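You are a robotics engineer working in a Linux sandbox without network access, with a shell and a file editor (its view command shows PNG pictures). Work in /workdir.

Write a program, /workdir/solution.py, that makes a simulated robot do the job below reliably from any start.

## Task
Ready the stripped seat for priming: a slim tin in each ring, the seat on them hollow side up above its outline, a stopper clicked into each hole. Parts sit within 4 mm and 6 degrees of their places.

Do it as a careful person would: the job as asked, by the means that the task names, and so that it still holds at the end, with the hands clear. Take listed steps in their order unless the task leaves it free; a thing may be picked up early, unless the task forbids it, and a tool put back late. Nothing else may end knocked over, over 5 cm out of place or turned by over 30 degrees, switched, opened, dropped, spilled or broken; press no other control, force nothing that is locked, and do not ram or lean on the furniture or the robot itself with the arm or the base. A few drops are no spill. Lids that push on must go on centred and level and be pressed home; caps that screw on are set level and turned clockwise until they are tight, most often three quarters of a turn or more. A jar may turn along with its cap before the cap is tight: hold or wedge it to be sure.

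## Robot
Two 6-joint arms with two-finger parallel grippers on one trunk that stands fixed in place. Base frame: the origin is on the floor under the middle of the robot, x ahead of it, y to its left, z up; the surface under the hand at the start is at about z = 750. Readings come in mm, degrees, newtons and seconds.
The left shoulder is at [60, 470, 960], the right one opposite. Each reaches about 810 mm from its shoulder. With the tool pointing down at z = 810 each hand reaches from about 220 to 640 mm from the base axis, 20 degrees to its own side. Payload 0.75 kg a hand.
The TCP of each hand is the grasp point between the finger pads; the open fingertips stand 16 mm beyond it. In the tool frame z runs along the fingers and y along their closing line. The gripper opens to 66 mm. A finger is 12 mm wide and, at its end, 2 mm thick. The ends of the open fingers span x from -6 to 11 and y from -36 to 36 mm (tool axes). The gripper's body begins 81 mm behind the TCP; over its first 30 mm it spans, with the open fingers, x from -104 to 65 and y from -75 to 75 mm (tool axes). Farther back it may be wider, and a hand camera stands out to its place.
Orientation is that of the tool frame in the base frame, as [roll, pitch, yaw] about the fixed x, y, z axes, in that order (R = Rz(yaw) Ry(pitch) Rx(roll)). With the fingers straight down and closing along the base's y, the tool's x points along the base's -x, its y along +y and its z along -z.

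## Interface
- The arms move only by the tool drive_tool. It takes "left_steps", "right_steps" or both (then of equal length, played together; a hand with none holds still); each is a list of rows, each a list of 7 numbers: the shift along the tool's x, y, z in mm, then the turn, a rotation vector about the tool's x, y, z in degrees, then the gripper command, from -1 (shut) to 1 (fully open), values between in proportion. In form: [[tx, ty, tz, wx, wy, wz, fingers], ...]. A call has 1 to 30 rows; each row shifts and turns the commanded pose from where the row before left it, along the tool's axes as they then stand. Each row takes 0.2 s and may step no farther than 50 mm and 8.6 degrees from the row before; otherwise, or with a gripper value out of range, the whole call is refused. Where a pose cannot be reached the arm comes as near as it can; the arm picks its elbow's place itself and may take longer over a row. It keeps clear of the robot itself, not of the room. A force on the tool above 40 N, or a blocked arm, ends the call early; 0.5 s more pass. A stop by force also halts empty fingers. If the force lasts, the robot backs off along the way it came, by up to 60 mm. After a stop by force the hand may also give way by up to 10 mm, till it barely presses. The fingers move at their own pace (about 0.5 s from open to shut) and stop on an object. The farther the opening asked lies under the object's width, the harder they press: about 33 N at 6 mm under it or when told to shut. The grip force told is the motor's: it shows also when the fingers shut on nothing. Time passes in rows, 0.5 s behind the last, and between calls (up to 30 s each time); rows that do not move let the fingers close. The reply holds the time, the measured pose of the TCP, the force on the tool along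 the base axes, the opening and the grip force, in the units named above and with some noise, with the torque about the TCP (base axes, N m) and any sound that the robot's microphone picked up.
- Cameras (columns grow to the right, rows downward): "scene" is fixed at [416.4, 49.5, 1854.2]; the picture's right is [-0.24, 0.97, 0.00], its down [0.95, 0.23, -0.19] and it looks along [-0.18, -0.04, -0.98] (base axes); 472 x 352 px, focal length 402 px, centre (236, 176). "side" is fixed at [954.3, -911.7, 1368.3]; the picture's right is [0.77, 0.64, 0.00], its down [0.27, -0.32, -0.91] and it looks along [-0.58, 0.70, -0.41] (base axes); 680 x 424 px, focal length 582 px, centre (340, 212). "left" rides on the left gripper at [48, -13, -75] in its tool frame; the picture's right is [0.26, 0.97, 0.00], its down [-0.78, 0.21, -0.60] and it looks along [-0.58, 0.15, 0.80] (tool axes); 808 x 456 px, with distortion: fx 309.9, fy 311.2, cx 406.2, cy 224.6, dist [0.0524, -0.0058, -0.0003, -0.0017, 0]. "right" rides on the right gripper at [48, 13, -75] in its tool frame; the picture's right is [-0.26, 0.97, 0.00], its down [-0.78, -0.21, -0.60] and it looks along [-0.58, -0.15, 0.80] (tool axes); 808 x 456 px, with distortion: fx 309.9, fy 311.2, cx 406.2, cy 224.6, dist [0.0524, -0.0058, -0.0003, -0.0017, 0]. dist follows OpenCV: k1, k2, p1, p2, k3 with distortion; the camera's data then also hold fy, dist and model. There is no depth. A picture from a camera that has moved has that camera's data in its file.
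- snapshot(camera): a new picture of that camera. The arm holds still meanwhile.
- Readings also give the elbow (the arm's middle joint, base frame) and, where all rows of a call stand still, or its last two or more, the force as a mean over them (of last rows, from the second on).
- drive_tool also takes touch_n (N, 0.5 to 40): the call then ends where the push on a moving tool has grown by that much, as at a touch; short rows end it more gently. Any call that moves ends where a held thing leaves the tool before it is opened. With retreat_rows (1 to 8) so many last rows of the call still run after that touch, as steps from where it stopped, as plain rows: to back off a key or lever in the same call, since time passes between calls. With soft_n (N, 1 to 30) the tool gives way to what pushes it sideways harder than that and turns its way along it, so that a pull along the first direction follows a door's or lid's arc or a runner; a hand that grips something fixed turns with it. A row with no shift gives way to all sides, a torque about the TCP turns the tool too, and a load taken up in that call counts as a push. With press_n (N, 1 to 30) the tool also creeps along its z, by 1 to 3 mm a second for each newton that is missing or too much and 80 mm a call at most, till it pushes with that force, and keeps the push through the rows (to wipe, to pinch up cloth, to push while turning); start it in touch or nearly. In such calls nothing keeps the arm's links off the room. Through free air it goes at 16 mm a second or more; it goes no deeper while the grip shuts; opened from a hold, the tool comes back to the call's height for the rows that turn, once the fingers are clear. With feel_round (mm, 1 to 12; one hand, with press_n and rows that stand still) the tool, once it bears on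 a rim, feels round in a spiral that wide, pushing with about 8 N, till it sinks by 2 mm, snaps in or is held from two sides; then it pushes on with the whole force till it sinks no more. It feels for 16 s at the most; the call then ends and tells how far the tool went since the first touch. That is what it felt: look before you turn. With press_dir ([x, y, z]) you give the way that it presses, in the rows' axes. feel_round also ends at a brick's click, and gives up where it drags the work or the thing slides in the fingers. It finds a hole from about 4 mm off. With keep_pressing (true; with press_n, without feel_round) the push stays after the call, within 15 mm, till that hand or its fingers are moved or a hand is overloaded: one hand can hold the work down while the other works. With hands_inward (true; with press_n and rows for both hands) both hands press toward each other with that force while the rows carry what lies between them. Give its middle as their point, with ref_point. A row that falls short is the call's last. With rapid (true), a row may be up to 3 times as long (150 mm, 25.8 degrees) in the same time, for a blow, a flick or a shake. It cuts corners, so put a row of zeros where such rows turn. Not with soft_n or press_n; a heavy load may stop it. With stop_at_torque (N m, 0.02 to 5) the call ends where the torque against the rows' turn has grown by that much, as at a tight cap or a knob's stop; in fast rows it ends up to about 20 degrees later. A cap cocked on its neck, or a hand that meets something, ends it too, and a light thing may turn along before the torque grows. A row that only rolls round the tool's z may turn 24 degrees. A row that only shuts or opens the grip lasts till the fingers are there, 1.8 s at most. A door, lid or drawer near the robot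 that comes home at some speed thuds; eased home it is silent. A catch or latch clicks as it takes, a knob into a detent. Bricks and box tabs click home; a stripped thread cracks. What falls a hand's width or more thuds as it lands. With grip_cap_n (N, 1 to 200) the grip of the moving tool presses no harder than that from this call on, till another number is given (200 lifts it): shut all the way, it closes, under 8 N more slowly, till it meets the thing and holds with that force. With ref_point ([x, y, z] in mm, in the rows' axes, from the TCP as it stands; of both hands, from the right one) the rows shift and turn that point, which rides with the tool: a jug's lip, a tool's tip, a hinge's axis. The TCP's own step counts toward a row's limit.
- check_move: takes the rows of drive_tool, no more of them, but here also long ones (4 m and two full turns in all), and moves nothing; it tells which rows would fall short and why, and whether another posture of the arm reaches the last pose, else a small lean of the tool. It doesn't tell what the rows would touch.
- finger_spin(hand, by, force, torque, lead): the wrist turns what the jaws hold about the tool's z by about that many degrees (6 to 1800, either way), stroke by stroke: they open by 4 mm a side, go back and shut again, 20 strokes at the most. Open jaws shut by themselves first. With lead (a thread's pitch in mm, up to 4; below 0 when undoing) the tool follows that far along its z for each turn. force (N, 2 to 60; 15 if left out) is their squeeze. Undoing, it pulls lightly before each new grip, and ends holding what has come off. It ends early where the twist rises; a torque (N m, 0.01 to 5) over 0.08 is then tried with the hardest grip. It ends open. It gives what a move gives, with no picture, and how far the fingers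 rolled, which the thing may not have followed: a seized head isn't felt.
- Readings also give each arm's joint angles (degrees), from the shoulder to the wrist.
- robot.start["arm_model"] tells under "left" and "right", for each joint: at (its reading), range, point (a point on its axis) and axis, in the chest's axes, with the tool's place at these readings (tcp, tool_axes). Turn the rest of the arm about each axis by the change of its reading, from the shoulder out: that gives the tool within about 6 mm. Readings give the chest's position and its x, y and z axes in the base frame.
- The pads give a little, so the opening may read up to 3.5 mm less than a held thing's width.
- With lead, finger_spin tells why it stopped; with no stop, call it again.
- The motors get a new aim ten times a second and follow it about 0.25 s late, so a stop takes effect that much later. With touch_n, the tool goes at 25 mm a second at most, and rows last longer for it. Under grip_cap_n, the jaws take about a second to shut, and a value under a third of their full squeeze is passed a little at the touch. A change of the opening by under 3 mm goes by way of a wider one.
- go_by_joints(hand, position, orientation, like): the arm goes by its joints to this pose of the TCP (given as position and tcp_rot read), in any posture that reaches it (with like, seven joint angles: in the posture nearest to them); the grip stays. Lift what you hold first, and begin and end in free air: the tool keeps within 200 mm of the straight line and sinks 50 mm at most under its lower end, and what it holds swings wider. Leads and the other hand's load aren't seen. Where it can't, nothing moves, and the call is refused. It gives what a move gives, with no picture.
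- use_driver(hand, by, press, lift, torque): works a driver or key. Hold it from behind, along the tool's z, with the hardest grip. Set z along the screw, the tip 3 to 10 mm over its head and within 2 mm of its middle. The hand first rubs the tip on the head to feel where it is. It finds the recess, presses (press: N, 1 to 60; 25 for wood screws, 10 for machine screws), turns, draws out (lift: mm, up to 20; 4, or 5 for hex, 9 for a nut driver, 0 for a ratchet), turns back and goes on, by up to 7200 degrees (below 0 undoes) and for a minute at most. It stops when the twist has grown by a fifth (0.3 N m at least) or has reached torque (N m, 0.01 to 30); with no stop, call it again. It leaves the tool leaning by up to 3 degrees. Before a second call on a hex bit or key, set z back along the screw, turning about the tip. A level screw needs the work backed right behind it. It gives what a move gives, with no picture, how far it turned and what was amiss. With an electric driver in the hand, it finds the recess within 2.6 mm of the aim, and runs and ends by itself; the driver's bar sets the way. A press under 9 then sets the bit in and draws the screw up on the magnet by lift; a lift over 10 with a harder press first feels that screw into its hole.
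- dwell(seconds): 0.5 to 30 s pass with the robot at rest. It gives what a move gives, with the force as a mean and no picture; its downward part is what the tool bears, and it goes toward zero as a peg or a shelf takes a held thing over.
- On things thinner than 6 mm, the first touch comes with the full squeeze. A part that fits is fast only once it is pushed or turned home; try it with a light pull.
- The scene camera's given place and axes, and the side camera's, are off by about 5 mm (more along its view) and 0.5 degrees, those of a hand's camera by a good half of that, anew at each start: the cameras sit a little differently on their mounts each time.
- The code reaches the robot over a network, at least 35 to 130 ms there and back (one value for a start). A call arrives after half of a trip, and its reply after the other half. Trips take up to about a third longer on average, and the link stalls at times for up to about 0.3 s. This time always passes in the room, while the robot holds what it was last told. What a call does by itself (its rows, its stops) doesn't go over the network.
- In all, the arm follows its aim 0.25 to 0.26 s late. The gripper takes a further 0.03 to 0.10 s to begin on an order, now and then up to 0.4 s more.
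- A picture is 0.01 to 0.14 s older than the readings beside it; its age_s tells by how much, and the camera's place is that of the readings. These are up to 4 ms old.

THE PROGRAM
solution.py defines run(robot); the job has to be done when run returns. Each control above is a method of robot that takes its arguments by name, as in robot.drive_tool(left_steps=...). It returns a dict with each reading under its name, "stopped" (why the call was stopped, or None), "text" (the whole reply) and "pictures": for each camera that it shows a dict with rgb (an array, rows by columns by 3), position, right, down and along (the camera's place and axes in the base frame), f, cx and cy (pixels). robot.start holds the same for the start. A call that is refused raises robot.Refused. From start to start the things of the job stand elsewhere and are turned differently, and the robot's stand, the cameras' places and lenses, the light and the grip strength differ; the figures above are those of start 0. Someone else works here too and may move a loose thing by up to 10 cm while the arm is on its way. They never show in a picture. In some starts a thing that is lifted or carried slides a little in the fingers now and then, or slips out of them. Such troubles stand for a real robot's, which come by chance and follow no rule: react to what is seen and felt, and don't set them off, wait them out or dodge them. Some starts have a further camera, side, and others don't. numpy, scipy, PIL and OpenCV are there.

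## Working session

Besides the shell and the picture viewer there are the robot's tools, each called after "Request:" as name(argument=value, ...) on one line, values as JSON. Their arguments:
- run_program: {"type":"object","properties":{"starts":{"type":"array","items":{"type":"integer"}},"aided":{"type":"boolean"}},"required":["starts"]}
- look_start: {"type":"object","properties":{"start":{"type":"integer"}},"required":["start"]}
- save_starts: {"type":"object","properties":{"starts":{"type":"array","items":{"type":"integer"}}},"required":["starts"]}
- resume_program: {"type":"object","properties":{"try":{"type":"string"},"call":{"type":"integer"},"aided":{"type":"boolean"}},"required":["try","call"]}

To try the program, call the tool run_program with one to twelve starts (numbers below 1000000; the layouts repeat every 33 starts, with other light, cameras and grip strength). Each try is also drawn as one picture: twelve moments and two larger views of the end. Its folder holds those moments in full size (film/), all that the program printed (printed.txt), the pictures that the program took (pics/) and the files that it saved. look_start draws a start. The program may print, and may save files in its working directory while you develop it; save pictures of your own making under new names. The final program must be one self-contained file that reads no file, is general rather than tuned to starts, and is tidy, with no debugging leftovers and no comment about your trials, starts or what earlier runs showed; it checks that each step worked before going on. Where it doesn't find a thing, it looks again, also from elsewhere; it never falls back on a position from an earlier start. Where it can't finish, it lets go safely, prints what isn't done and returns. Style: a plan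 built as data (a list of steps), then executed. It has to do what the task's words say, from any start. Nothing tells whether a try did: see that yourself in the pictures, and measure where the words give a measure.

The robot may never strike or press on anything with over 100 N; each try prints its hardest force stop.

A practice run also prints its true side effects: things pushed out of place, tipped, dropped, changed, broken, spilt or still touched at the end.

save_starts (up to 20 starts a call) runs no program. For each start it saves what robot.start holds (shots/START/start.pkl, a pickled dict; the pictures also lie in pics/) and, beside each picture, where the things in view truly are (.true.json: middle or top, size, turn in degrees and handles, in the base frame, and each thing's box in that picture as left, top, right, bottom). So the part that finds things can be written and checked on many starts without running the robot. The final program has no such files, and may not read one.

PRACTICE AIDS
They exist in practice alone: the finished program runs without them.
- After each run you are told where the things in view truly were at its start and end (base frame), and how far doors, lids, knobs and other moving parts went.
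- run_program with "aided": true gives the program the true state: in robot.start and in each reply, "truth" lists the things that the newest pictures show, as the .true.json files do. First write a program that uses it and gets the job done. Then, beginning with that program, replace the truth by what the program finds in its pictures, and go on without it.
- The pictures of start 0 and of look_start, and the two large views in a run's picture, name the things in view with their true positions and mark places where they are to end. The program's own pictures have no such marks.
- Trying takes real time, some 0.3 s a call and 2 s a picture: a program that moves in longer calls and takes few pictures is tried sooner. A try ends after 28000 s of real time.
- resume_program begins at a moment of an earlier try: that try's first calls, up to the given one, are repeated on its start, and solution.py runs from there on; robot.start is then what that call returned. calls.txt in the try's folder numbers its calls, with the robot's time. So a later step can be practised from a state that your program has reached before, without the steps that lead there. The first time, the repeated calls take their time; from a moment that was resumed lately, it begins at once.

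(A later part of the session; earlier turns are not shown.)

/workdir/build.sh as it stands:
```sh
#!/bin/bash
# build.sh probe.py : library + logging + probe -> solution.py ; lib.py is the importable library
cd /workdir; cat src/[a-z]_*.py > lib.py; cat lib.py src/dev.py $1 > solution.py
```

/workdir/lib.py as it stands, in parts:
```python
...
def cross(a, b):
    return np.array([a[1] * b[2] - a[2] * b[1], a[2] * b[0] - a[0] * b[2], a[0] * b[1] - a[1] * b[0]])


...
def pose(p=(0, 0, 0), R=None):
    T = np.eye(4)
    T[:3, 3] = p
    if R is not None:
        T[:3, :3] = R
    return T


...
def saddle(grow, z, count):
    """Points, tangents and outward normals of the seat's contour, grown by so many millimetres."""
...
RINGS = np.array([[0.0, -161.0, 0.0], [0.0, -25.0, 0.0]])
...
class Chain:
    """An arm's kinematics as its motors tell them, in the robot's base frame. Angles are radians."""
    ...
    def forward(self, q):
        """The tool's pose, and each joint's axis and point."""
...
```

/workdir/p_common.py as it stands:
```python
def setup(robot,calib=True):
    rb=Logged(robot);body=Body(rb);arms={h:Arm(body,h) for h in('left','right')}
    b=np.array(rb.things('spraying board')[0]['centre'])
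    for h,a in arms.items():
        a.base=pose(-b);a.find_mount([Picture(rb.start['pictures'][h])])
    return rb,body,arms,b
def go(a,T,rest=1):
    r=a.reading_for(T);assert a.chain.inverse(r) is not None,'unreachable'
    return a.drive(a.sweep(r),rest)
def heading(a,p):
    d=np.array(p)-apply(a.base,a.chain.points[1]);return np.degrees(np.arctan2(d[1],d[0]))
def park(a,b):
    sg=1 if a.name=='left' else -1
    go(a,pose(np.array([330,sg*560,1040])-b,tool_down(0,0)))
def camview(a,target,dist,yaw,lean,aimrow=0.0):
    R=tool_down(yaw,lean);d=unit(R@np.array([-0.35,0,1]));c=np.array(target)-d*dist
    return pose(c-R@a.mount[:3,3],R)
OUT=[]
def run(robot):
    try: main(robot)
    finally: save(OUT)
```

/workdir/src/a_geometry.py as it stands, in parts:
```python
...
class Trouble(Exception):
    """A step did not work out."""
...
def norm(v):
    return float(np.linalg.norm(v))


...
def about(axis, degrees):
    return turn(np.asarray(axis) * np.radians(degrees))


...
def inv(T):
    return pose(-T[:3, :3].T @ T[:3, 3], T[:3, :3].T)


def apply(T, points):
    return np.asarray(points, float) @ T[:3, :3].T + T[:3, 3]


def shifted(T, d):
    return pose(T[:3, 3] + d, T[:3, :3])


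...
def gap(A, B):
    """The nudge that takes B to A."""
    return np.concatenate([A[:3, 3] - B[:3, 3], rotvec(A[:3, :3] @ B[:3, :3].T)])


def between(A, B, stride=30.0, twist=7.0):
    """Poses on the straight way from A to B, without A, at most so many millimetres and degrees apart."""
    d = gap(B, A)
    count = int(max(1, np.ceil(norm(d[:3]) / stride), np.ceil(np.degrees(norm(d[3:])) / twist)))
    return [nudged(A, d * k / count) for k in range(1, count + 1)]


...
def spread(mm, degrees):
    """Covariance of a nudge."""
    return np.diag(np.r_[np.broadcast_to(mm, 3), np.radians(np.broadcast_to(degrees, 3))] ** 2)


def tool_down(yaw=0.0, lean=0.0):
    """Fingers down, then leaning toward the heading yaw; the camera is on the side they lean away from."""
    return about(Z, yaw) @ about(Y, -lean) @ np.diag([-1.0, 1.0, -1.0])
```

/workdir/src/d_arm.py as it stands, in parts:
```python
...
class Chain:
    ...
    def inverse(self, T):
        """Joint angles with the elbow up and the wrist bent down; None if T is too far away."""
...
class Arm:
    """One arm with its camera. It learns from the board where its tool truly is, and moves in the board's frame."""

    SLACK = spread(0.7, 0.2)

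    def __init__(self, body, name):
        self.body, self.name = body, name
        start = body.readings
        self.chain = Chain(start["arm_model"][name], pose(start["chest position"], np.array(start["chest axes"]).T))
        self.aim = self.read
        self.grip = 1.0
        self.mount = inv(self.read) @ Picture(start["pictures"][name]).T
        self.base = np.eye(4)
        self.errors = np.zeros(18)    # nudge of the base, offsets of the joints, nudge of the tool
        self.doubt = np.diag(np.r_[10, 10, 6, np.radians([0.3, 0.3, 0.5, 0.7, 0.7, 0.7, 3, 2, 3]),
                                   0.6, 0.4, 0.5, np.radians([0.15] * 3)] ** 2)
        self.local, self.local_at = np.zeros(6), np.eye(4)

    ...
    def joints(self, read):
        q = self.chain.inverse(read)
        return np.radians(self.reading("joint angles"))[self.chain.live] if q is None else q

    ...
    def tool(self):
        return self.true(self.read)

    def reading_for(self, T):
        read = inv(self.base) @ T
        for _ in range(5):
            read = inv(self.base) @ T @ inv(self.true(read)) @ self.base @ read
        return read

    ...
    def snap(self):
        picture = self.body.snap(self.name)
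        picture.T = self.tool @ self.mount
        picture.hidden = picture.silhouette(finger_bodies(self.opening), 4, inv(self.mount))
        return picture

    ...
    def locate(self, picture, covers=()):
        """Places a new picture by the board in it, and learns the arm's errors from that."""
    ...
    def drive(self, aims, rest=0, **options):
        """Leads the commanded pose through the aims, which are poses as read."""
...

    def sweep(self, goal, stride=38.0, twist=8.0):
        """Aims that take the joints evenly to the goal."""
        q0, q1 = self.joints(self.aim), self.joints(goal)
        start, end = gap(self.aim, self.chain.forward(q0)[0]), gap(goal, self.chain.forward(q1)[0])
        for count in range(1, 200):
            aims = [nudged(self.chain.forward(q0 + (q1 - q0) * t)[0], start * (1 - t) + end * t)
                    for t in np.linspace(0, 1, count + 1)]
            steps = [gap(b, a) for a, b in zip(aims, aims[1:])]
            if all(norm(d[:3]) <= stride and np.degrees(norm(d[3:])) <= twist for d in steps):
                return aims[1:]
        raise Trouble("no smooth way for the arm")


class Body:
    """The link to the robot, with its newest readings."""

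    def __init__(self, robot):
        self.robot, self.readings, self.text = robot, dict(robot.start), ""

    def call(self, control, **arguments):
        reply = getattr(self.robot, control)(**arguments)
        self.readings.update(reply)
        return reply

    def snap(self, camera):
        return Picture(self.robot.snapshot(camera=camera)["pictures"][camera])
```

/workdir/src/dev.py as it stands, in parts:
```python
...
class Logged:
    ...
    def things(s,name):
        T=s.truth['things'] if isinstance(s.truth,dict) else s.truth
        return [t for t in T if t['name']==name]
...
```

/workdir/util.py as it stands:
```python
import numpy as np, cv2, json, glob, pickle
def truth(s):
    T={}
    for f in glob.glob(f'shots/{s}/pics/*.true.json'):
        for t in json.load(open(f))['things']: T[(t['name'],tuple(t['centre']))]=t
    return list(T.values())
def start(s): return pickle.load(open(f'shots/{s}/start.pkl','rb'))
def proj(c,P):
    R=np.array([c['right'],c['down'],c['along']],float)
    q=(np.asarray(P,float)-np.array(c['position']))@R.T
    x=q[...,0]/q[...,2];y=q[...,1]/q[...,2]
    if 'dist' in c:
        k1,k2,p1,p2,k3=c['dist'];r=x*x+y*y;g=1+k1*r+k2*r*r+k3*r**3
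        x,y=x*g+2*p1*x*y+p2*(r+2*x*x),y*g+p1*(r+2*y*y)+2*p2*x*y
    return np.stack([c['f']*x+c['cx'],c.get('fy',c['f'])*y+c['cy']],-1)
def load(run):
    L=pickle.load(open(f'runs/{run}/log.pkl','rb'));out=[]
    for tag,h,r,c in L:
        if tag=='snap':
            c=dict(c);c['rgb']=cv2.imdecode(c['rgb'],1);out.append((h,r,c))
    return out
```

View /workdir/start0/pics/000_side.png

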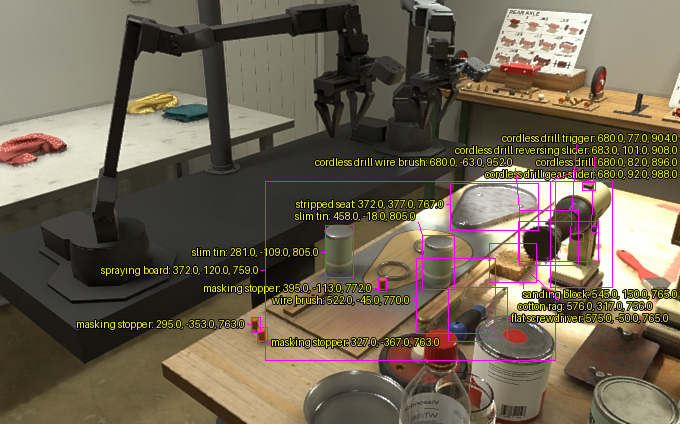

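```bash
cd /workdir && ls runs && cat p1.py | head -70 && python -c "
from util import *
for t in truth(0): print(t['name'],t['centre'],t['size'],t.get('yaw'),t.get('tilt'), {k:v for k,v in t.items() if k not in ('name','centre','size','yaw','tilt','box')})
s=start(0); print(s['arm_model']['right'])
"
```

```text
003_start5
004_start0
005_start0
006_start21
006_start27
006_start3
007_start11
007_start22
008_start11
008_start22
def main(robot):
    rb,body,arms,b=setup(robot);L,R=arms['left'],arms['right'];out=OUT
    park(L,b)
    a=R
    for yaw,lean in((40,20),(10,10),(60,25)):
        go(a,pose([-90,-170,190],tool_down(yaw,lean)));print(a.locate(a.snap()))
    q0=a.joints(a.aim)
    def to(q,rest=0,tag=''):
        rb.tag=tag;a.drive(a.sweep(a.chain.forward(q)[0]),rest);out.append((tag,q,a.joints(a.read),body.readings['clock']))
    for j in range(6):
        e=np.eye(6)[j]
        for d in [4,3.7,3.4,3.1,2.8,2.5,2.2,1.9,1.6,1.3,-4,-3.7,-3.4,-3.1,-2.8,-2.5,-2.2,-1.9,-1.6,-1.3,0]:
            to(q0+np.radians(d)*e,0,f'j{j} {d}')
            if d in(4,-4,1.3,-1.3):a.snap()
    for k in range(3):
        to(q0+np.radians(8),0,'far');to(q0,0,'back')
        for w in range(3):body.call('dwell',seconds=1);out.append(('dwell',q0,a.joints(a.read),body.readings['clock']))
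        amp=np.radians([.8,1.0,1.0,1.5,-1.5,1.5])
        aims=[a.chain.forward(q0+amp*(-1)**i*(1-i/[6,10,14][k]))[0] for i in range([6,10,14][k]+1)]
        a.drive(aims,0);out.append(('dither',q0,a.joints(a.read),body.readings['clock']))
    rb.tag='close'
    go(a,pose([-90,-300,200],tool_down(20,10)))
    T=[t for t in rb.start['truth'] if t.get('tilt',0)>45 and t['name'] in('slim tin','masking stopper')]
    for t in T[:1]:
        p=np.array(t['centre'])-b;yaw=heading(a,p)
        for d,dy,lean in((230,0,10),(170,0,20),(150,-30,30)):
            go(a,camview(a,p,d,yaw+dy,lean));a.snap()
    go(a,pose([-90,-300,200],tool_down(20,10)));park(R,b);a=L
    for yaw,lean in((-40,20),(-10,10),(-60,25)):
        go(a,pose([-90,30,190],tool_down(yaw,lean)));print(a.locate(a.snap()))
    t=rb.things('stripped seat')[0];S=pose(np.array(t['centre'])-b,about(Z,t['yaw']+90));rb.tag='seat'
    for p,d,yaw,lean in(([0,-115,0],130,-20,0),([0,-115,0],135,-20,35),([60,60,0],130,0,-10),([-60,60,0],130,0,35),([0,0,0],300,0,-10),([0,0,0],280,-40,0)):
        go(a,camview(a,apply(S,p),d,yaw,lean));a.snap()
stripped seat [372.0, 377.0, 767.0] [308.0, 189.0, 16.0] -90.0 0 {'foot_top_z': [759.0, 775.0]}
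slim tin [458.0, -18.0, 805.0] [56.0, 56.0, 92.0] 84.0 0 {'foot_top_z': [759.0, 851.0]}
slim tin [281.0, -109.0, 805.0] [56.0, 56.0, 92.0] -52.0 0 {'foot_top_z': [759.0, 851.0]}
masking stopper [295.0, -353.0, 763.0] [14.0, 14.0, 26.0] -82.0 0 {'foot_top_z': [750.0, 776.0]}
masking stopper [327.0, -367.0, 763.0] [14.0, 14.0, 26.0] 31.0 0 {'foot_top_z': [750.0, 776.0]}
masking stopper [395.0, -113.0, 772.0] [14.0, 14.0, 26.0] 161.0 0 {'foot_top_z': [759.0, 785.0]}
spraying board [372.0, 120.0, 759.0] [840.0, 220.0, 19.0] -90.0 0 {'foot_top_z': [750.0, 769.0]}
sanding block [545.0, 150.0, 765.0] [110.0, 62.0, 30.0] -86.0 0 {'foot_top_z': [750.0, 780.0]}Traceback (most recent call last):
  File "<string>", line 3, in <module>
    for t in truth(0): print(t['name'],t['centre'],t['size'],t.get('yaw'),t.get('tilt'), {k:v for k,v in t.items() if k not in ('name','centre','size','yaw','tilt','box')})
                                                   ~^^^^^^^^
KeyError: 'size'
```

```bash
cd /workdir && cat > k1.py <<'E'
from lib import *
import pickle
np.set_printoptions(precision=2,suppress=True,linewidth=200)
L=pickle.load(open('runs/008_start11/log.pkl','rb'))
st=L[0][2]
ch=Chain(st['arm_model']['right'],pose(st['chest position'],np.array(st['chest axes']).T))
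print(np.degrees(ch.low),np.degrees(ch.high)); print(ch.points,ch.axes,ch.tool)
out=L[-1][2]
calls=[e for e in L if e[0] in('drive_tool','dwell')]
byclock={e[2]['clock']:e for e in calls}
D=[];Tq=[]
for tag,q,qm,clock in out:
    r=byclock[clock][2]
    T,ax,pt=ch.forward(qm)
    F=np.array(r['right_wrist_force']);M=np.array(r['right_wrist_torque'])
    tau=np.array([a@(np.cross((T[:3,3]-p)/1000,F)+M) for a,p in zip(ax,pt)])
    D.append(np.degrees(qm-q));Tq.append(tau)
D=np.array(D);Tq=np.array(Tq)
for j in range(6):
    k=np.polyfit(D[:,j],Tq[:,j],1);print(j,k,'Nm/rad',k[0]*57.3,'res',np.std(Tq[:,j]-np.polyval(k,D[:,j])),np.percentile(D[:,j],[2,50,98]))
print(calls[5][2]['text'])
print([c[2]['clock'] for c in calls[:20]])
E
python k1.py
```

```text
[-175. -104.    2. -175. -105. -175.] [175.  70. 178. 175. 126. 175.]
[[  60.01 -469.81  912.1 ]
 [  60.01 -469.81  960.1 ]
 [ 128.33 -350.43 1233.3 ]
 [ 226.36 -179.05 1265.  ]
 [ 275.48  -93.36 1280.9 ]
 [ 274.78  -94.45 1176.2 ]] [[ 0.    0.    1.  ]
 [-0.87  0.5   0.  ]
 [-0.87  0.5   0.  ]
 [ 0.49  0.86  0.16]
 [-0.87  0.5   0.  ]
 [-0.01 -0.01 -1.  ]] [[  -1.     -0.     -0.01  274.18]
 [  -0.      1.     -0.01  -95.45]
 [   0.01   -0.01   -1.   1081.2 ]
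 [   0.      0.      0.      1.  ]]
0 [0.54 0.02] Nm/rad 30.988669981355706 res 0.26414687927019675 [-0.35 -0.03  0.29]
1 [0.79 0.  ] Nm/rad 45.39509401008273 res 0.4781612007607711 [-0.81 -0.18  1.69]
2 [2.21 0.09] Nm/rad 126.78789154021558 res 0.8229491960693982 [-0.34 -0.06  0.57]
3 [ 0.06 -0.02] Nm/rad 3.5546022234054426 res 0.0720949426611925 [-0.25  0.3   0.72]
4 [ 0.44 -0.04] Nm/rad 25.444844655923905 res 0.466067661863948 [-0.48  0.1   0.54]
5 [ 0.01 -0.  ] Nm/rad 0.49667768067801005 res 0.02775049587345666 [-0.76 -0.18  0.38]
clock: 11.3
left_position: [332.5, 562.1, 1035.7]
left_tcp_rot: [-178.8, -0.7, -180.0]
left_wrist_force: [3.5, 0.7, 1.1]
left_wrist_torque: [0.01, 0.08, 0.01]
left_width: 66.3
left_finger_force: 0.1
left_joint angles: [-19.3, -12.5, 0.0, 108.3, 0.9, 85.3, -19.4]
left_elbow: [50.9, 466.0, 1267.1]
right_position: [302.9, -83.0, 943.6]
right_tcp_rot: [179.1, 25.4, -115.8]
right_wrist_force: [2.1, 4.3, -3.1]
right_wrist_torque: [0.15, -0.17, -0.03]
right_width: 66.3
right_finger_force: 0.0
right_joint angles: [56.0, 7.8, 0.0, 106.9, 6.8, 40.5, -12.7]
right_elbow: [112.8, -386.9, 1250.8]
right joints allow a turn about the tool's z of: [180.0, -160.0]
chest position: [0.1, 0.2, 960.1]
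chest axes: [[1.0, 0.0, 0.0], [0.0, 1.0, 0.0], [0.0, 0.0, 1.0]]
[3.5, 5.4, 7.2, 9.5, 10.4, 11.3, 12.0, 12.8, 13.6, 14.3, 15.1, 15.8, 16.6, 17.4, 18.4, 19.3, 20.0, 20.8, 21.6, 22.3]
```

```bash
cd /workdir && python - <<'E'
s=open('src/d_arm.py').read()
old=s[s.index("    def sweep(self, goal"):s.index("class Body")]
new='''    def follow(self, reads, rest=0, learn=True, **options):
        """Leads the tool through poses as read, aiming each joint ahead by what its friction takes."""
        q, way, aims = self.joints(self.read), np.zeros(6), []
        lead = self.joints(self.aim) - q
        for read in reads:
            change = self.joints(read) - q
            moves = abs(change) > self.STILL
            way, q = np.where(moves, np.sign(change), way), np.where(moves, q + change, q)
            lead = np.where(way == 0, lead, self.middle + way * self.friction)
            aims.append(self.chain.forward(q + lead)[0])
        stopped = self.drive(aims, rest, **options)
        if learn and not stopped:
            surprise = (q - self.joints(self.read)) * abs(way)
            friction = np.clip(self.friction + 0.3 * way * surprise, 0.4 * self.FRICTION, 2 * self.FRICTION)
            self.middle = self.middle + 0.9 * surprise - way * (friction - self.friction)
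            self.friction = friction
        return stopped

    def sweep(self, goal, stride=34.0, twist=7.0):
        """Poses, as read, that take the joints evenly to the goal."""
        q0, q1 = self.joints(self.read), self.joints(goal)
        for count in range(1, 200):
            aims = [self.chain.forward(q0 + (q1 - q0) * t)[0] for t in np.linspace(0, 1, count + 1)]
            steps = [gap(b, a) for a, b in zip(aims, aims[1:])]
            if all(norm(d[:3]) <= stride and np.degrees(norm(d[3:])) <= twist for d in steps):
                return aims[1:]
        raise Trouble("no smooth way for the arm")

    def line(self, *goals, stride=20.0, twist=6.0, **options):
        """Moves the tool straight through the goals."""
        poses = [self.tool]
        for goal in goals:
            poses += between(poses[-1], goal, stride, twist)
        return self.follow([self.reading_for(T) for T in poses[1:]], **options)

    def settle(self, T, within=0.5, point=(0, 0, 0), tries=6):
        """Corrects the tool until a point that rides with it is where the pose T wants it."""
        for _ in range(tries):
            miss = norm(apply(self.tool, point) - apply(T, point))
            if miss < within and np.degrees(norm(gap(T, self.tool)[3:])) < 0.6 + within:
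                break
            self.follow([self.reading_for(T)])
        return norm(apply(self.tool, point) - apply(T, point))

    def open_to(self, opening, **options):
        self.grip = float(np.clip(opening / 33 - 1, -1, 1))
        self.drive([], 2, **options)


'''
s=s.replace(old,new)
s=s.replace('''    SLACK = spread(0.7, 0.2)
''','''    SLACK = spread(0.7, 0.2)
    FRICTION = np.radians([0.2, 0.9, 0.35, 0.25, 0.4, 0.25])
    STILL = np.radians([0.025, 0.03, 0.04, 0.1, 0.08, 0.15])
''')
s=s.replace('''        self.grip = 1.0
''','''        self.middle, self.friction = np.zeros(6), self.FRICTION.copy()
        self.grip = 1.0
''')
open('src/d_arm.py','w').write(s)
s=open('p_common.py').read()
s=s.replace("def go(a,T,rest=1):","def go(a,T,rest=0):").replace("a.drive(a.sweep(r),rest)","a.follow(a.sweep(r),rest)")
open('p_common.py','w').write(s)
E
cat > p2.py <<'E'
def main(robot):
    rb,body,arms,b=setup(robot);L,R=arms['left'],arms['right']
    rng=np.random.default_rng(1)
    park(L,b);a=R
    for k in range(8):
        T=pose([rng.uniform(-90,0),rng.uniform(-400,-100),rng.uniform(150,200)],tool_down(rng.uniform(10,60),rng.uniform(5,35)))
        if a.chain.inverse(a.reading_for(T)) is None: continue
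        go(a,T);e=[]
        for i in range(5):
            e.append(norm(gap(T,a.tool)[:3]));OUT.append((k,i,a.joints(a.reading_for(T)),a.joints(a.aim),a.joints(a.read)))
            a.follow([a.reading_for(T)])
        e.append(norm(gap(T,a.tool)[:3]))
        d=[]
        for i in range(4):
            T=shifted(T,[0,0,-6]);a.line(T,stride=3);d.append(norm(gap(T,a.tool)[:3]))
        print(np.array(e),np.array(d),np.degrees(a.friction))
E
cat p_common.py p2.py > p.py; ./build.sh p.py; python -c "import solution"
```

```text
(no output)
```

Request:
run_program(starts=[0,3], aided=true)

```text
start 0: the program ran to its end; ended at 87 s after 81 calls; force stops 0; side effects: none; picture: runs/009_start0/film.png
truly, at the start (base frame, mm): stripped seat middle [372.0, 377.0, 767.0], turned -90.0 degrees; slim tin middle [458.0, -18.0, 805.0], turned 84.0 degrees; slim tin middle [281.0, -109.0, 805.0], turned -52.0 degrees; masking stopper middle [295.0, -353.0, 763.0], turned -82.0 degrees; masking stopper middle [327.0, -367.0, 763.0], turned 31.0 degrees; masking stopper middle [395.0, -113.0, 772.0], turned 161.0 degrees; spraying board middle [372.0, 120.0, 759.0], turned -90.0 degrees; sanding block middle [545.0, 150.0, 765.0], turned -86.0 degrees; cordless drill gear slider middle [680.0, 92.0, 988.0], slid to 0.0 (shut 0.0, open 14.0); wire brush middle [522.0, -45.0, 770.0], turned -90.0 degrees; cordless drill middle [680.0, 82.0, 896.0], turned -90.0 degrees; cordless drill reversing slider middle [683.0, 101.0, 908.0], slid to 0.0 (shut 0.0, open 6.0); cordless drill trigger middle [680.0, 77.0, 904.0], slid to -0.0 (shut 0.0, open 9.0); cotton rag middle [576.0, 317.0, 756.0], its own corners [[620.0, 357.0, 753.0], [671.0, 257.0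, 753.0], [518.0, 219.0, 753.0], [485.0, 383.0, 753.0]], 94% lying open; cordless drill wire brush middle [680.0, -63.0, 952.0], turned to 0.0 degrees (shut 0.0, open 360.0); flat screwdriver middle [575.0, -50.0, 765.0], turned 92.0 degrees
truly, at the end (base frame, mm): stripped seat middle [372.0, 377.0, 767.0], turned -90.0 degrees; slim tin middle [458.0, -18.0, 805.0], turned 84.0 degrees; slim tin middle [281.0, -109.0, 805.0], turned -52.0 degrees; masking stopper middle [295.0, -353.0, 763.0], turned -82.0 degrees; masking stopper middle [327.0, -367.0, 763.0], turned 31.0 degrees; masking stopper middle [395.0, -113.0, 772.0], turned 161.0 degrees; hub cap middle [575.0, -250.0, 782.0], turned -70.0 degrees; tricycle wheel middle [575.0, -250.0, 765.0], turned -70.0 degrees; wire brush middle [522.0, -45.0, 770.0], turned -90.0 degrees; steel parts dish middle [575.0, -418.0, 771.0], turned -90.0 degrees; flat screwdriver middle [575.0, -50.0, 765.0], turned 92.0 degrees; lid middle [710.0, -235.0, 869.0], turned -85.0 degrees; gloss paint tin middle [710.0, -235.0, 808.0], turned -85.0 degrees; glass jar middle [700.0, -360.0, 800.0], turned -90.0 degrees; rusty bolt middle [545.0, 450.0, 764.0], turned -90.0 degrees; cordless drill wire brush middle [680.0, -63.0, 952.0], turned to 0.0 degrees (shut 0.0, open 360.0)
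truly, parts that move: cordless drill gear slider slides from 0 (shut) to 14 (open) mm: 0 at the start, 0 to 0 on the way, 0 at the end; cordless drill reversing slider slides from 0 (shut) to 6 (open) mm: 0 at the start, 0 to 0 on the way, 0 at the end; cordless drill trigger slides from 0 (shut) to 9 (open) mm: -0 at the start, -0 to -0 on the way, -0 at the end; cordless drill wire brush turns from 0 (shut) to 360 (open) degrees: 0 at the start, 0 to 0 on the way, 0 at the end
[2.56 4.21 1.53 1.33 2.21 1.46] [3.01 0.41 0.98 0.86] [0.11 1.07 0.29 0.1  0.25 0.17]
[3.54 0.94 1.94 1.08 2.49 1.06] [0.95 1.53 1.81 0.62] [0.08 1.1  0.36 0.12 0.32 0.2 ]
[2.01 2.1  1.83 0.71 1.83 0.73] [1.42 0.92 1.58 0.96] [0.1  1.05 0.48 0.1  0.31 0.1 ]
[1.4  3.36 0.47 1.61 1.27 1.58] [2.9  0.49 1.06 0.75] [0.09 0.94 0.37 0.16 0.16 0.1 ]
[1.67 1.69 0.46 2.26 0.55 1.29] [1.13 0.46 0.45 1.86] [0.11 0.98 0.2  0.1  0.27 0.19]
[2.37 0.93 0.93 0.72 1.32 2.8 ] [2.21 1.35 1.17 0.82] [0.11 1.06 0.28 0.26 0.29 0.38]
[2.66 1.09 2.02 0.91 0.93 2.31] [1.17 0.79 1.14 1.47] [0.14 0.92 0.41 0.16 0.35 0.34]
[2.28 0.91 0.46 0.97 1.72 2.21] [0.75 1.29 0.8  1.28] [0.08 0.91 0.41 0.12 0.19 0.24]

start 3: the program ran to its end; ended at 86 s after 81 calls; force stops 0; side effects: none; picture: runs/009_start3/film.png
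truly, at the start (base frame, mm): stripped seat middle [422.0, 327.0, 767.0], turned -90.0 degrees; slim tin middle [468.0, -134.0, 805.0], turned -117.0 degrees; slim tin middle [416.0, -329.0, 805.0], turned -136.0 degrees; masking stopper middle [347.0, -382.0, 763.0], turned 57.0 degrees; masking stopper middle [304.0, -64.0, 763.0], turned -131.0 degrees; masking stopper middle [483.0, -197.0, 772.0], turned 118.0 degrees; spraying board middle [422.0, 70.0, 759.0], turned -90.0 degrees; wire brush middle [572.0, -95.0, 770.0], turned -90.0 degrees; sanding block middle [595.0, 100.0, 765.0], turned -86.0 degrees; cordless drill gear slider middle [730.0, 42.0, 988.0], slid to 0.0 (shut 0.0, open 14.0); cordless drill wire brush middle [730.0, -113.0, 952.0], turned to 0.0 degrees (shut 0.0, open 360.0); cotton rag middle [626.0, 267.0, 756.0], its own corners [[670.0, 307.0, 753.0], [721.0, 207.0, 753.0], [568.0, 169.0, 753.0], [535.0, 333.0, 753.0]], 94% lying open
truly, at the end (base frame, mm): stripped seat middle [422.0, 327.0, 767.0], turned -90.0 degrees; slim tin middle [468.0, -134.0, 805.0], turned -117.0 degrees; slim tin middle [416.0, -329.0, 805.0], turned -136.0 degrees; masking stopper middle [347.0, -382.0, 763.0], turned 57.0 degrees; masking stopper middle [304.0, -64.0, 763.0], turned -131.0 degrees; masking stopper middle [483.0, -197.0, 772.0], turned 118.0 degrees; hub cap middle [625.0, -300.0, 782.0], turned -70.0 degrees; tricycle wheel middle [625.0, -300.0, 765.0], turned -70.0 degrees; wire brush middle [572.0, -95.0, 770.0], turned -90.0 degrees; steel parts dish middle [625.0, -468.0, 771.0], turned -90.0 degrees; flat screwdriver middle [625.0, -100.0, 765.0], turned 92.0 degrees; lid middle [760.0, -285.0, 869.0], turned -85.0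 degrees; gloss paint tin middle [760.0, -285.0, 808.0], turned -85.0 degrees; glass jar middle [750.0, -410.0, 800.0], turned -90.0 degrees; cordless drill wire brush middle [730.0, -113.0, 952.0], turned to 0.0 degrees (shut 0.0, open 360.0); white spirit bottle middle [765.0, -510.0, 871.0], turned -110.0 degrees
truly, parts that move: cordless drill gear slider slides from 0 (shut) to 14 (open) mm: 0 at the start, 0 to 0 on the way, 0 at the end; cordless drill wire brush turns from 0 (shut) to 360 (open) degrees: 0 at the start, 0 to 0 on the way, 0 at the end; cordless drill trigger slides from 0 (shut) to 9 (open) mm: -0 at the start, -0 to -0 on the way, -0 at the end; cordless drill reversing slider slides from 0 (shut) to 6 (open) mm: 0 at the start, 0 to 0 on the way, 0 at the end
[3.53 4.63 3.83 1.52 0.47 1.96] [1.61 3.19 1.06 2.36] [0.17 1.02 0.52 0.22 0.32 0.1 ]
[2.37 1.26 1.44 0.43 0.42 0.96] [1.38 1.48 1.2  0.82] [0.13 1.05 0.44 0.25 0.34 0.16]
[4.72 1.85 1.35 2.41 2.66 2.21] [1.19 2.45 2.52 1.94] [0.13 1.1  0.44 0.26 0.21 0.25]
[3.54 2.11 1.12 1.03 1.29 1.43] [1.69 0.76 1.52 1.24] [0.08 0.86 0.38 0.27 0.16 0.21]
[2.55 2.56 1.06 0.97 1.21 1.32] [1.62 0.51 1.2  1.03] [0.18 0.75 0.52 0.1  0.35 0.1 ]
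[3.4  2.78 2.66 0.74 1.29 0.66] [0.89 1.47 1.79 1.42] [0.08 0.94 0.35 0.25 0.22 0.27]
[3.93 2.35 2.03 1.14 1.12 1.27] [1.49 0.41 1.49 0.73] [0.21 0.96 0.32 0.36 0.18 0.42]
[4.14 2.02 0.39 1.06 1.02 2.46] [1.63 1.39 1.74 1.79] [0.15 0.87 0.4  0.33 0.39 0.22]
```

```bash
cd /workdir && cat > k2.py <<'E'
import pickle,numpy as np
np.set_printoptions(precision=2,suppress=True,linewidth=200,formatter={'float':lambda x:'%5.2f'%x})
L=pickle.load(open('runs/009_start0/log.pkl','rb'))
out=L[-1][2]
for k,i,g,a,r in out[:25]:
    print(k,i,'aim-goal',np.degrees(a-g),'read-goal',np.degrees(r-g))
E
python k2.py
```

```text
0 0 aim-goal [ 0.21  0.89  0.36 -0.16 -0.41 -0.24] read-goal [ 0.09  0.24  0.06 -0.11 -0.14  0.08]
0 1 aim-goal [-0.22 -0.98 -0.36  0.31  0.44 -0.24] read-goal [-0.17  0.22  0.24  0.37  0.17 -0.50]
0 2 aim-goal [ 0.18 -1.18 -0.58 -0.22 -0.33  0.23] read-goal [ 0.08  0.22 -0.13 -0.08  0.07 -0.04]
0 3 aim-goal [-0.09 -1.38  0.28 -0.22 -0.34  0.23] read-goal [ 0.08  0.15 -0.00 -0.18 -0.18  0.30]
0 4 aim-goal [-0.17 -1.51  0.28  0.05  0.26 -0.30] read-goal [-0.15  0.10  0.14  0.04 -0.09 -0.13]
1 0 aim-goal [-0.09 -1.65  0.01 -0.12 -0.01  0.29] read-goal [ 0.06 -0.00  0.66  0.10 -0.67  0.03]
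1 1 aim-goal [-0.14 -1.65 -0.59 -0.12  0.59  0.29] read-goal [-0.04  0.08 -0.28  0.10  0.19  0.11]
1 2 aim-goal [ 0.13 -1.64  0.48 -0.12 -0.37  0.29] read-goal [ 0.02  0.01 -0.29  0.10  0.05  0.16]
1 3 aim-goal [ 0.13 -1.65  0.75 -0.21 -0.37 -0.06] read-goal [ 0.18 -0.03  0.16 -0.23 -0.12  0.14]
1 4 aim-goal [-0.11 -1.65 -0.30  0.20  0.41 -0.06] read-goal [ 0.06 -0.04 -0.39  0.05  0.77 -0.09]
2 0 aim-goal [-0.08 -1.64  0.81  0.13 -0.69 -0.18] read-goal [-0.31 -0.56  0.70  0.62 -0.56 -0.76]
2 1 aim-goal [ 0.36  0.72 -0.12 -0.62  0.13  0.70] read-goal [ 0.08 -0.33  0.65 -0.04 -0.42  0.12]
2 2 aim-goal [ 0.13  1.02 -0.71 -0.62  0.51  0.71] read-goal [ 0.20 -0.06  0.32 -0.32 -0.16  0.41]
2 3 aim-goal [-0.05  1.08 -1.00 -0.39  0.65  0.39] read-goal [ 0.06  0.18 -0.37 -0.27  0.39  0.24]
2 4 aim-goal [-0.10 -1.07 -0.01 -0.15 -0.13  0.18] read-goal [-0.08  0.15 -0.39  0.14  0.13 -0.14]
3 0 aim-goal [-0.09 -1.29  0.45 -0.43  0.21  0.45] read-goal [-0.16 -0.20 -0.04  0.36 -0.05 -0.53]
3 1 aim-goal [ 0.22  0.86  0.48 -0.76  0.21  0.92] read-goal [ 0.07 -0.11  0.55 -0.32 -0.13  0.38]
3 2 aim-goal [-0.01  0.96 -0.67 -0.25  0.26  0.29] read-goal [-0.13  0.04 -0.05  0.46  0.01 -0.35]
3 3 aim-goal [ 0.27 -1.10  0.01 -0.86  0.26  0.80] read-goal [-0.05 -0.12 -0.11 -0.12  0.03  0.08]
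3 4 aim-goal [ 0.31  0.95  0.11 -0.55  0.26  0.80] read-goal [ 0.15 -0.23  0.07 -0.12  0.07  0.28]
4 0 aim-goal [ 0.11 -1.03  0.21 -0.56  0.11  0.47] read-goal [-0.07 -0.06  0.02  0.38  0.55 -0.61]
4 1 aim-goal [ 0.33  0.87  0.21 -1.10 -0.38  1.21] read-goal [ 0.06  0.16  0.22  0.69 -0.39 -0.53]
4 2 aim-goal [ 0.12 -1.02 -0.55 -1.73  0.39  1.69] read-goal [-0.10  0.12 -0.35 -0.47  0.69  0.57]
4 3 aim-goal [ 0.37 -1.13  0.30 -0.97 -0.55  0.97] read-goal [ 0.05 -0.06 -0.21 -0.30 -0.11  0.56]
4 4 aim-goal [ 0.16  0.72  0.49 -0.70 -0.13  0.47] read-goal [ 0.06  0.00 -0.01  0.08 -0.02 -0.24]
```

```bash
cd /workdir && cat > k3.py <<'E'
import pickle,numpy as np
np.set_printoptions(precision=2,suppress=True,linewidth=200,formatter={'float':lambda x:'%5.2f'%x})
L=pickle.load(open('runs/008_start11/log.pkl','rb'))
out=L[-1][2]
calls={e[2]['clock']:e[2] for e in L if e[0] in('drive_tool','dwell')}
for tag,q,qm,c in out[42:63]+out[84:95]+out[126:138]:
    print('%8s'%tag,'meas-cmd',np.degrees(qm-q),'  reported-cmd',np.array(calls[c]['right_joint angles'])[[0,1,3,4,5,6]]-np.degrees(q))
E
python k3.py
```

```text
    j2 4 meas-cmd [-0.05 -0.72 -0.33  0.41  0.05 -0.19]   reported-cmd [-0.10 -0.71 -0.31  0.39  0.07 -0.25]
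  j2 3.7 meas-cmd [-0.07 -0.70  0.20  0.47  0.23 -0.28]   reported-cmd [-0.10 -0.71  0.19  0.39  0.27 -0.25]
  j2 3.4 meas-cmd [-0.02 -0.74  0.28  0.09  0.22 -0.02]   reported-cmd [-0.10 -0.71  0.19  0.09  0.27 -0.05]
  j2 3.1 meas-cmd [-0.06 -0.70  0.42  0.39  0.19 -0.18]   reported-cmd [-0.10 -0.71  0.39  0.39  0.27 -0.15]
  j2 2.8 meas-cmd [-0.10 -0.69  0.54  0.50  0.07 -0.30]   reported-cmd [-0.10 -0.61  0.49  0.39  0.07 -0.15]
  j2 2.5 meas-cmd [-0.06 -0.65  0.39  0.39  0.05 -0.15]   reported-cmd [-0.10 -0.61  0.39  0.39 -0.03 -0.15]
  j2 2.2 meas-cmd [-0.06 -0.57  0.32  0.50  0.17 -0.13]   reported-cmd [-0.10 -0.61  0.29  0.49  0.17 -0.15]
  j2 1.9 meas-cmd [ 0.10 -0.59  0.61 -0.28 -0.01  0.33]   reported-cmd [ 0.10 -0.61  0.59 -0.21 -0.03  0.35]
  j2 1.6 meas-cmd [ 0.10 -0.54  0.42 -0.34 -0.09  0.41]   reported-cmd [ 0.10 -0.51  0.39 -0.31 -0.03  0.35]
  j2 1.3 meas-cmd [ 0.13 -0.52  0.38 -0.24  0.05  0.47]   reported-cmd [ 0.10 -0.51  0.39 -0.11 -0.03  0.35]
   j2 -4 meas-cmd [ 0.04 -0.48  0.56  0.06  0.01  0.04]   reported-cmd [ 0.10 -0.51  0.59 -0.01 -0.03  0.15]
 j2 -3.7 meas-cmd [ 0.05 -0.54  0.21 -0.05 -0.09  0.14]   reported-cmd [ 0.10 -0.51  0.19 -0.01 -0.03  0.15]
 j2 -3.4 meas-cmd [ 0.05 -0.50 -0.08  0.42 -0.08 -0.22]   reported-cmd [ 0.10 -0.51 -0.11  0.29 -0.03 -0.05]
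 j2 -3.1 meas-cmd [ 0.06 -0.49 -0.01  0.21 -0.18 -0.08]   reported-cmd [ 0.10 -0.51 -0.01  0.19 -0.23 -0.05]
 j2 -2.8 meas-cmd [ 0.08 -0.53 -0.13  0.08 -0.14 -0.06]   reported-cmd [ 0.10 -0.51 -0.21  0.09 -0.03 -0.05]
 j2 -2.5 meas-cmd [ 0.07 -0.49 -0.24  0.13  0.04 -0.13]   reported-cmd [ 0.10 -0.51 -0.21  0.19 -0.03 -0.15]
 j2 -2.2 meas-cmd [ 0.04 -0.46 -0.26  0.28 -0.05 -0.29]   reported-cmd [-0.00 -0.41 -0.31  0.19  0.07 -0.15]
 j2 -1.9 meas-cmd [ 0.06 -0.48 -0.12  0.16  0.02 -0.20]   reported-cmd [-0.00 -0.41 -0.21  0.19  0.07 -0.25]
 j2 -1.6 meas-cmd [ 0.07 -0.47 -0.06  0.32 -0.23 -0.34]   reported-cmd [-0.00 -0.41 -0.11  0.29 -0.13 -0.35]
 j2 -1.3 meas-cmd [ 0.02 -0.44 -0.33  0.34  0.02 -0.50]   reported-cmd [-0.00 -0.41 -0.41  0.29  0.07 -0.35]
    j2 0 meas-cmd [ 0.02 -0.42 -0.33  0.16  0.09  0.00]   reported-cmd [-0.00 -0.41 -0.31  0.19  0.07  0.05]
    j4 4 meas-cmd [-0.02 -0.25 -0.14  0.49 -0.34 -0.43]   reported-cmd [-0.00 -0.21 -0.21  0.49 -0.23 -0.45]
  j4 3.7 meas-cmd [-0.04 -0.25 -0.15  0.54  0.28 -0.47]   reported-cmd [-0.00 -0.21 -0.21  0.49  0.37 -0.45]
  j4 3.4 meas-cmd [-0.13 -0.20 -0.21  0.78  0.64 -0.81]   reported-cmd [-0.10 -0.21 -0.21  0.69  0.67 -0.75]
  j4 3.1 meas-cmd [-0.02 -0.23 -0.17 -0.19  0.47  0.25]   reported-cmd [-0.10 -0.21 -0.21 -0.11  0.47  0.15]
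  j4 2.8 meas-cmd [-0.07 -0.21 -0.15  0.07  0.26  0.09]   reported-cmd [-0.00 -0.21 -0.21 -0.01  0.27  0.15]
  j4 2.5 meas-cmd [-0.01 -0.24 -0.09 -0.07  0.40  0.25]   reported-cmd [-0.00 -0.21 -0.21 -0.01  0.57  0.15]
  j4 2.2 meas-cmd [-0.02 -0.24 -0.12 -0.07  0.23  0.23]   reported-cmd [-0.00 -0.21 -0.21 -0.01  0.27  0.15]
  j4 1.9 meas-cmd [-0.03 -0.23 -0.14 -0.06  0.53  0.21]   reported-cmd [-0.00 -0.21 -0.21 -0.01  0.57  0.15]
  j4 1.6 meas-cmd [ 0.02 -0.20 -0.19 -0.12  0.43  0.30]   reported-cmd [-0.00 -0.21 -0.21 -0.01  0.37  0.15]
  j4 1.3 meas-cmd [-0.03 -0.23 -0.12  0.07  0.21  0.11]   reported-cmd [-0.00 -0.21 -0.21 -0.01  0.27  0.15]
   j4 -4 meas-cmd [-0.07 -0.21 -0.13  0.38  0.74 -0.38]   reported-cmd [-0.00 -0.21 -0.11  0.29  0.67 -0.25]
     far meas-cmd [-0.26 -0.78 -0.54 -0.45 -0.18 -0.28]   reported-cmd [-0.30 -0.81 -0.61 -0.41 -0.13 -0.25]
    back meas-cmd [ 0.38  1.14  0.65  0.12  0.47  0.39]   reported-cmd [ 0.40  1.19  0.69  0.19  0.37  0.45]
   dwell meas-cmd [ 0.32  1.05  0.59  0.08  0.31  0.37]   reported-cmd [ 0.30  1.09  0.49  0.09  0.37  0.45]
   dwell meas-cmd [ 0.32  1.06  0.43  0.10  0.36  0.37]   reported-cmd [ 0.30  1.09  0.39  0.09  0.37  0.45]
   dwell meas-cmd [ 0.28  1.03  0.39  0.14  0.34  0.30]   reported-cmd [ 0.30  0.99  0.39  0.09  0.37  0.45]
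  dither meas-cmd [-0.05  0.93 -0.04  0.36  0.09 -0.32]   reported-cmd [-0.10  0.99 -0.11  0.39  0.17 -0.35]
     far meas-cmd [-0.38 -0.99 -0.37 -0.04 -0.47 -0.32]   reported-cmd [-0.40 -1.01 -0.41 -0.01 -0.43 -0.35]
    back meas-cmd [ 0.08  1.16  0.52  0.30  0.51 -0.20]   reported-cmd [ 0.10  1.19  0.49  0.29  0.47 -0.15]
   dwell meas-cmd [-0.06  1.16  0.30  0.39  0.44 -0.29]   reported-cmd [-0.10  1.09  0.29  0.39  0.47 -0.35]
   dwell meas-cmd [-0.14  1.07  0.29  0.45  0.45 -0.40]   reported-cmd [-0.10  1.09  0.29  0.39  0.47 -0.35]
   dwell meas-cmd [-0.07  1.04  0.18  0.28  0.46 -0.19]   reported-cmd [-0.10  0.99  0.19  0.39  0.37 -0.35]
  dither meas-cmd [-0.04  0.90  0.08  0.23  0.08  0.15]   reported-cmd [-0.10  0.99 -0.01  0.19  0.17  0.15]
```

```bash
cd /workdir && sed -i 's/self.middle + 0.9 \* surprise/self.middle + 0.55 * surprise/; s/self.friction + 0.3 \* way/self.friction + 0.15 * way/' src/d_arm.py && cat >> p_common.py <<'E'
def elbow(a,T):
    q=a.chain.inverse(a.reading_for(T))
    return -1 if q is None else np.degrees(q[2])
def leaned(a,p,least=20,yaw=None):
    yaw=heading(a,p) if yaw is None else yaw
    for lean in range(least,70,5):
        if elbow(a,pose(p,tool_down(yaw,lean)))>42: return tool_down(yaw,lean)
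    raise Trouble('far')
def calib(a,rb):
    sg=1 if a.name=='left' else -1
    for yaw,lean in((40,20),(10,10),(60,25)):
        go(a,pose([-90,-70+100*sg,200],tool_down(-sg*yaw,lean)));a.locate(a.snap())
def near(rb,name,p,b):
    return min(rb.things(name),key=lambda t:norm(np.array(t['centre'])-b-p))
def tell(a,*w):
    r=a.body.readings
    print(*w,a.tool[:3,3],'F',r[a.name+'_wrist_force'],'M',r[a.name+'_wrist_torque'],'w',r[a.name+'_width'],r[a.name+'_finger_force'],r['stopped'],[l for l in r['text'].split('\n') if not l.startswith(('left','right','chest','clock'))])
def back(T,d): return T@pose([0,0,-d])
def put_tin(a,rb,b,c,ring):
    p=c+[0,0,46-18];R=leaned(a,p,20,(heading(a,p)+heading(a,ring))/2);R2=leaned(a,ring+[0,0,110],20,(heading(a,p)+heading(a,ring))/2)
    if R2[2,2]>R[2,2]:R=R2
    G=pose(p,R)@pose([-3,0,0])
    go(a,shifted(G,[0,0,110]));rb.tag='tin pre';a.locate(a.snap())
    a.line(shifted(G,[0,0,45]));a.settle(shifted(G,[0,0,45]),1.0);a.snap();a.line(G,stride=10);a.settle(G,1.0);tell(a,'at tin')
    a.open_to(0);tell(a,'shut');hold=inv(a.tool)@pose(c-[0,0,46])
    a.line(shifted(G,[0,0,110]));tell(a,'lifted');rb.tag='tin held';a.snap()
    P=pose(ring)@inv(hold)
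    a.line(shifted(P,[0,0,110]),shifted(P,[0,0,20]));a.settle(shifted(P,[0,0,18]),1.0,hold[:3,3]);a.snap();t=near(rb,'slim tin',ring,b)
    print('true',np.array(t['centre'])-b-ring,t['tilt'],'believed',(a.tool@hold)[:3,3]-ring)
    s=a.line(shifted(P,[0,0,-4]),stride=3,touch_n=8,learn=False);tell(a,'down');a.snap();t=near(rb,'slim tin',ring,b)
    print('true',np.array(t['centre'])-b-ring,t['tilt'],'believed',(a.tool@hold)[:3,3]-ring)
    a.open_to(66);a.line(shifted(a.tool,[0,0,70]));rb.tag='tin set';a.snap();t=near(rb,'slim tin',ring,b);print('true',np.array(t['centre'])-b-ring,t['tilt'])
E
cat > p3.py <<'E'
def main(robot):
    rb,body,arms,b=setup(robot);L,R=arms['left'],arms['right']
    tins=sorted([np.array(t['centre'])-b for t in rb.things('slim tin')],key=lambda p:p[1])
    seat=rb.things('stripped seat')[0];S=pose(np.array(seat['centre'])-b-[0,0,8],about(Z,seat['yaw']+90))
    park(L,b);a=R;calib(a,rb)
    put_tin(a,rb,b,tins[1],RINGS[1]);put_tin(a,rb,b,tins[0],RINGS[0])
    park(R,b);a=L;calib(a,rb);print('calls',rb.n)
    pts,tan,out=saddle(-1,0,400)
    i=np.argmin(np.linalg.norm(pts-[-30,15,0],axis=1)*0+abs((pts-[0,12,0])*tan).sum(1)*0+abs(((pts-[0,12,0])*tan).sum(1))+1000*(pts[:,0]>-50))
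    p=apply(S,pts[i]);n=S[:3,:3]@out[i];print(pts[i])
    yaw=np.degrees(np.arctan2(n[1],n[0]))+90
    if abs((yaw-heading(a,p)+180)%360-180)>90:yaw+=180
    G=pose(p+[0,0,19.5],tool_down(yaw,0))@pose([-3,0,0])
    go(a,shifted(G,[0,0,110]));rb.tag='seat pre';a.locate(a.snap());a.open_to(24)
    a.line(shifted(G,[0,0,25]));a.settle(shifted(G,[0,0,25]),1.0);a.snap();a.line(G,stride=5);a.settle(G,1.0);tell(a,'at seat');a.snap()
    a.open_to(0);tell(a,'shut');a.snap()
    for h in(15,40,130):
        a.line(shifted(G,[0,0,h]),rest=3);tell(a,'lift');rb.tag='seat held';a.snap();t=rb.things('stripped seat')[0];print(np.array(t['centre'])-b,t['yaw'],t['tilt'])
    body.snap('scene');body.snap('side')
E
cat p_common.py p3.py > p.py; ./build.sh p.py; python -c "import solution"
```

```text
(no output)
```

Request:
run_program(starts=[0], aided=true)

```text
start 0: the program ran to its end; ended at 96 s after 91 calls; force stops 0; side effects: none; picture: runs/010_start0/film.png
truly, at the start (base frame, mm): stripped seat middle [372.0, 377.0, 767.0], turned -90.0 degrees; slim tin middle [458.0, -18.0, 805.0], turned 84.0 degrees; slim tin middle [281.0, -109.0, 805.0], turned -52.0 degrees; masking stopper middle [295.0, -353.0, 763.0], turned -82.0 degrees; masking stopper middle [327.0, -367.0, 763.0], turned 31.0 degrees; masking stopper middle [395.0, -113.0, 772.0], turned 161.0 degrees; spraying board middle [372.0, 120.0, 759.0], turned -90.0 degrees; sanding block middle [545.0, 150.0, 765.0], turned -86.0 degrees; cordless drill gear slider middle [680.0, 92.0, 988.0], slid to 0.0 (shut 0.0, open 14.0); wire brush middle [522.0, -45.0, 770.0], turned -90.0 degrees; cordless drill middle [680.0, 82.0, 896.0], turned -90.0 degrees; cordless drill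 reversing slider middle [683.0, 101.0, 908.0], slid to 0.0 (shut 0.0, open 6.0); cordless drill trigger middle [680.0, 77.0, 904.0], slid to -0.0 (shut 0.0, open 9.0); cotton rag middle [576.0, 317.0, 756.0], its own corners [[620.0, 357.0, 753.0], [671.0, 257.0, 753.0], [518.0, 219.0, 753.0], [485.0, 383.0, 753.0]], 94% lying open; cordless drill wire brush middle [680.0, -63.0, 952.0], turned to 0.0 degrees (shut 0.0, open 360.0); flat screwdriver middle [575.0, -50.0, 765.0], turned 92.0 degrees
truly, at the end (base frame, mm): stripped seat middle [343.0, 370.0, 767.0], turned -86.0 degrees; slim tin middle [372.0, 93.0, 805.0], turned 90.0 degrees; slim tin middle [373.0, -43.0, 805.0], turned -53.0 degrees; masking stopper middle [295.0, -353.0, 763.0], turned -82.0 degrees; masking stopper middle [327.0, -367.0, 763.0], turned 31.0 degrees; masking stopper middle [395.0, -113.0, 772.0], turned 161.0 degrees; rusty bolt middle [545.0, 450.0, 764.0], turned -90.0 degrees; rusty nut middle [525.0, 485.0, 752.0], turned -90.0 degrees; spraying board middle [372.0, 120.0, 759.0], turned -90.0 degrees; cotton rag middle [576.0, 317.0, 756.0], its own corners [[620.0, 357.0, 753.0], [671.0, 257.0, 753.0], [518.0, 219.0, 753.0], [485.0, 383.0, 753.0]], 94% lying open; rusty washer middle [560.0, 488.0, 751.0], turned -90.0 degrees; sanding block middle [545.0, 150.0, 765.0], turned -86.0 degrees; steel parts dish middle [575.0, -418.0, 771.0], turned -90.0 degrees; lid middle [715.0, -460.0, 985.0], turned -110.0 degrees
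truly, parts that move: cordless drill gear slider slides from 0 (shut) to 14 (open) mm: 0 at the start, 0 to 0 on the way, 0 at the end; cordless drill reversing slider slides from 0 (shut) to 6 (open) mm: 0 at the start, 0 to 0 on the way, 0 at the end; cordless drill trigger slides from 0 (shut) to 9 (open) mm: -0 at the start, -0 to -0 on the way, -0 at the end; cordless drill wire brush turns from 0 (shut) to 360 (open) degrees: 0 at the start, 0 to 0 on the way, 0 at the end
at tin [  88.04 -134.91   77.31] F [-6.6, -7.5, 0.0] M [0.12, -0.01, -0.02] w 66.0 0.0 None []
shut [  88.93 -134.69   77.31] F [-3.2, -1.6, 2.0] M [-0.16, 0.15, -0.06] w 54.7 32.9 None []
lifted [  85.56 -136.51  178.22] F [0.0, -0.4, -5.5] M [0.15, -0.11, 0.03] w 54.7 32.8 None []
true [ 2.  0. 61.] 0 believed [-1.15 -0.27 16.03]
down [  1.29 -21.59  93.45] F [-1.7, -1.7, -1.3] M [0.13, -0.18, 0.01] w 54.7 31.9 stopped in row 1 (right hand): the force on the tool changed by as much as was asked; the commanded pose now lies on the row's line, as far along as the tool got ["stopped in row 1 (right hand): the force on the tool changed by as much as was asked; the commanded pose now lies on the row's line, as far along as the tool got"]
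true [ 2.  1. 62.] 0 believed [-1.74 -0.02 16.15]
true [ 0. -2. 46.] 0
at tin [ -89.25 -226.91   74.77] F [0.3, 2.2, 2.7] M [-0.14, 0.08, -0.02] w 65.7 0.2 None []
shut [ -90.26 -226.62   74.27] F [-0.7, -0.1, 8.6] M [-0.08, 0.37, -0.02] w 54.9 33.3 None []
lifted [ -90.58 -228.2   183.65] F [-0.1, 0.0, -6.2] M [0.14, -0.1, 0.01] w 54.9 32.4 None []
true [ 0.  1. 64.] 1 believed [-0.55  0.38 17.84]
down [   2.93 -155.38   83.34] F [-0.3, -1.8, 1.4] M [0.22, -0.07, 0.07] w 54.9 32.7 stopped in row 7 (right hand): the force on the tool changed by as much as was asked; the commanded pose now lies on the row's line, as far along as the tool got ["stopped in row 7 (right hand): the force on the tool changed by as much as was asked; the commanded pose now lies on the row's line, as far along as the tool got"]
true [ 2.  3. 55.] 1 believed [2.5  4.15 9.05]
true [ 1. -2. 46.] 0
calls 68
[-74.2  -12.38   0.  ]
at seat [-73.65 240.89  19.51] F [-0.2, 0.4, -3.5] M [0.1, 0.19, 0.05] w 24.5 0.1 None []
shut [-72.75 239.92  20.  ] F [0.5, -0.2, 0.4] M [0.17, 0.05, 0.13] w 3.1 33.6 None []
lift [-76.51 242.33  32.35] F [-0.3, -0.3, -10.5] M [-0.14, 0.04, -0.09] w 3.2 33.0 None []
[ -6. 258.  15.] -90.0 4
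lift [-74.13 243.36  58.1 ] F [-0.1, 0.0, -9.8] M [-0.24, 0.08, 0.03] w 4.3 32.9 None []
[ -5. 259.  30.] -90.0 12
lift [-71.94 243.62 152.53] F [0.3, -0.3, 1.2] M [0.06, 0.04, 0.0] w 0.1 25.9 stopped in row 8 (left hand): the held thing left the tool; the commanded pose is now the measured one ['stopped in row 8 (left hand): the held thing left the tool; the commanded pose is now the measured one']
[-29. 250.   8.] -86.0 0
```

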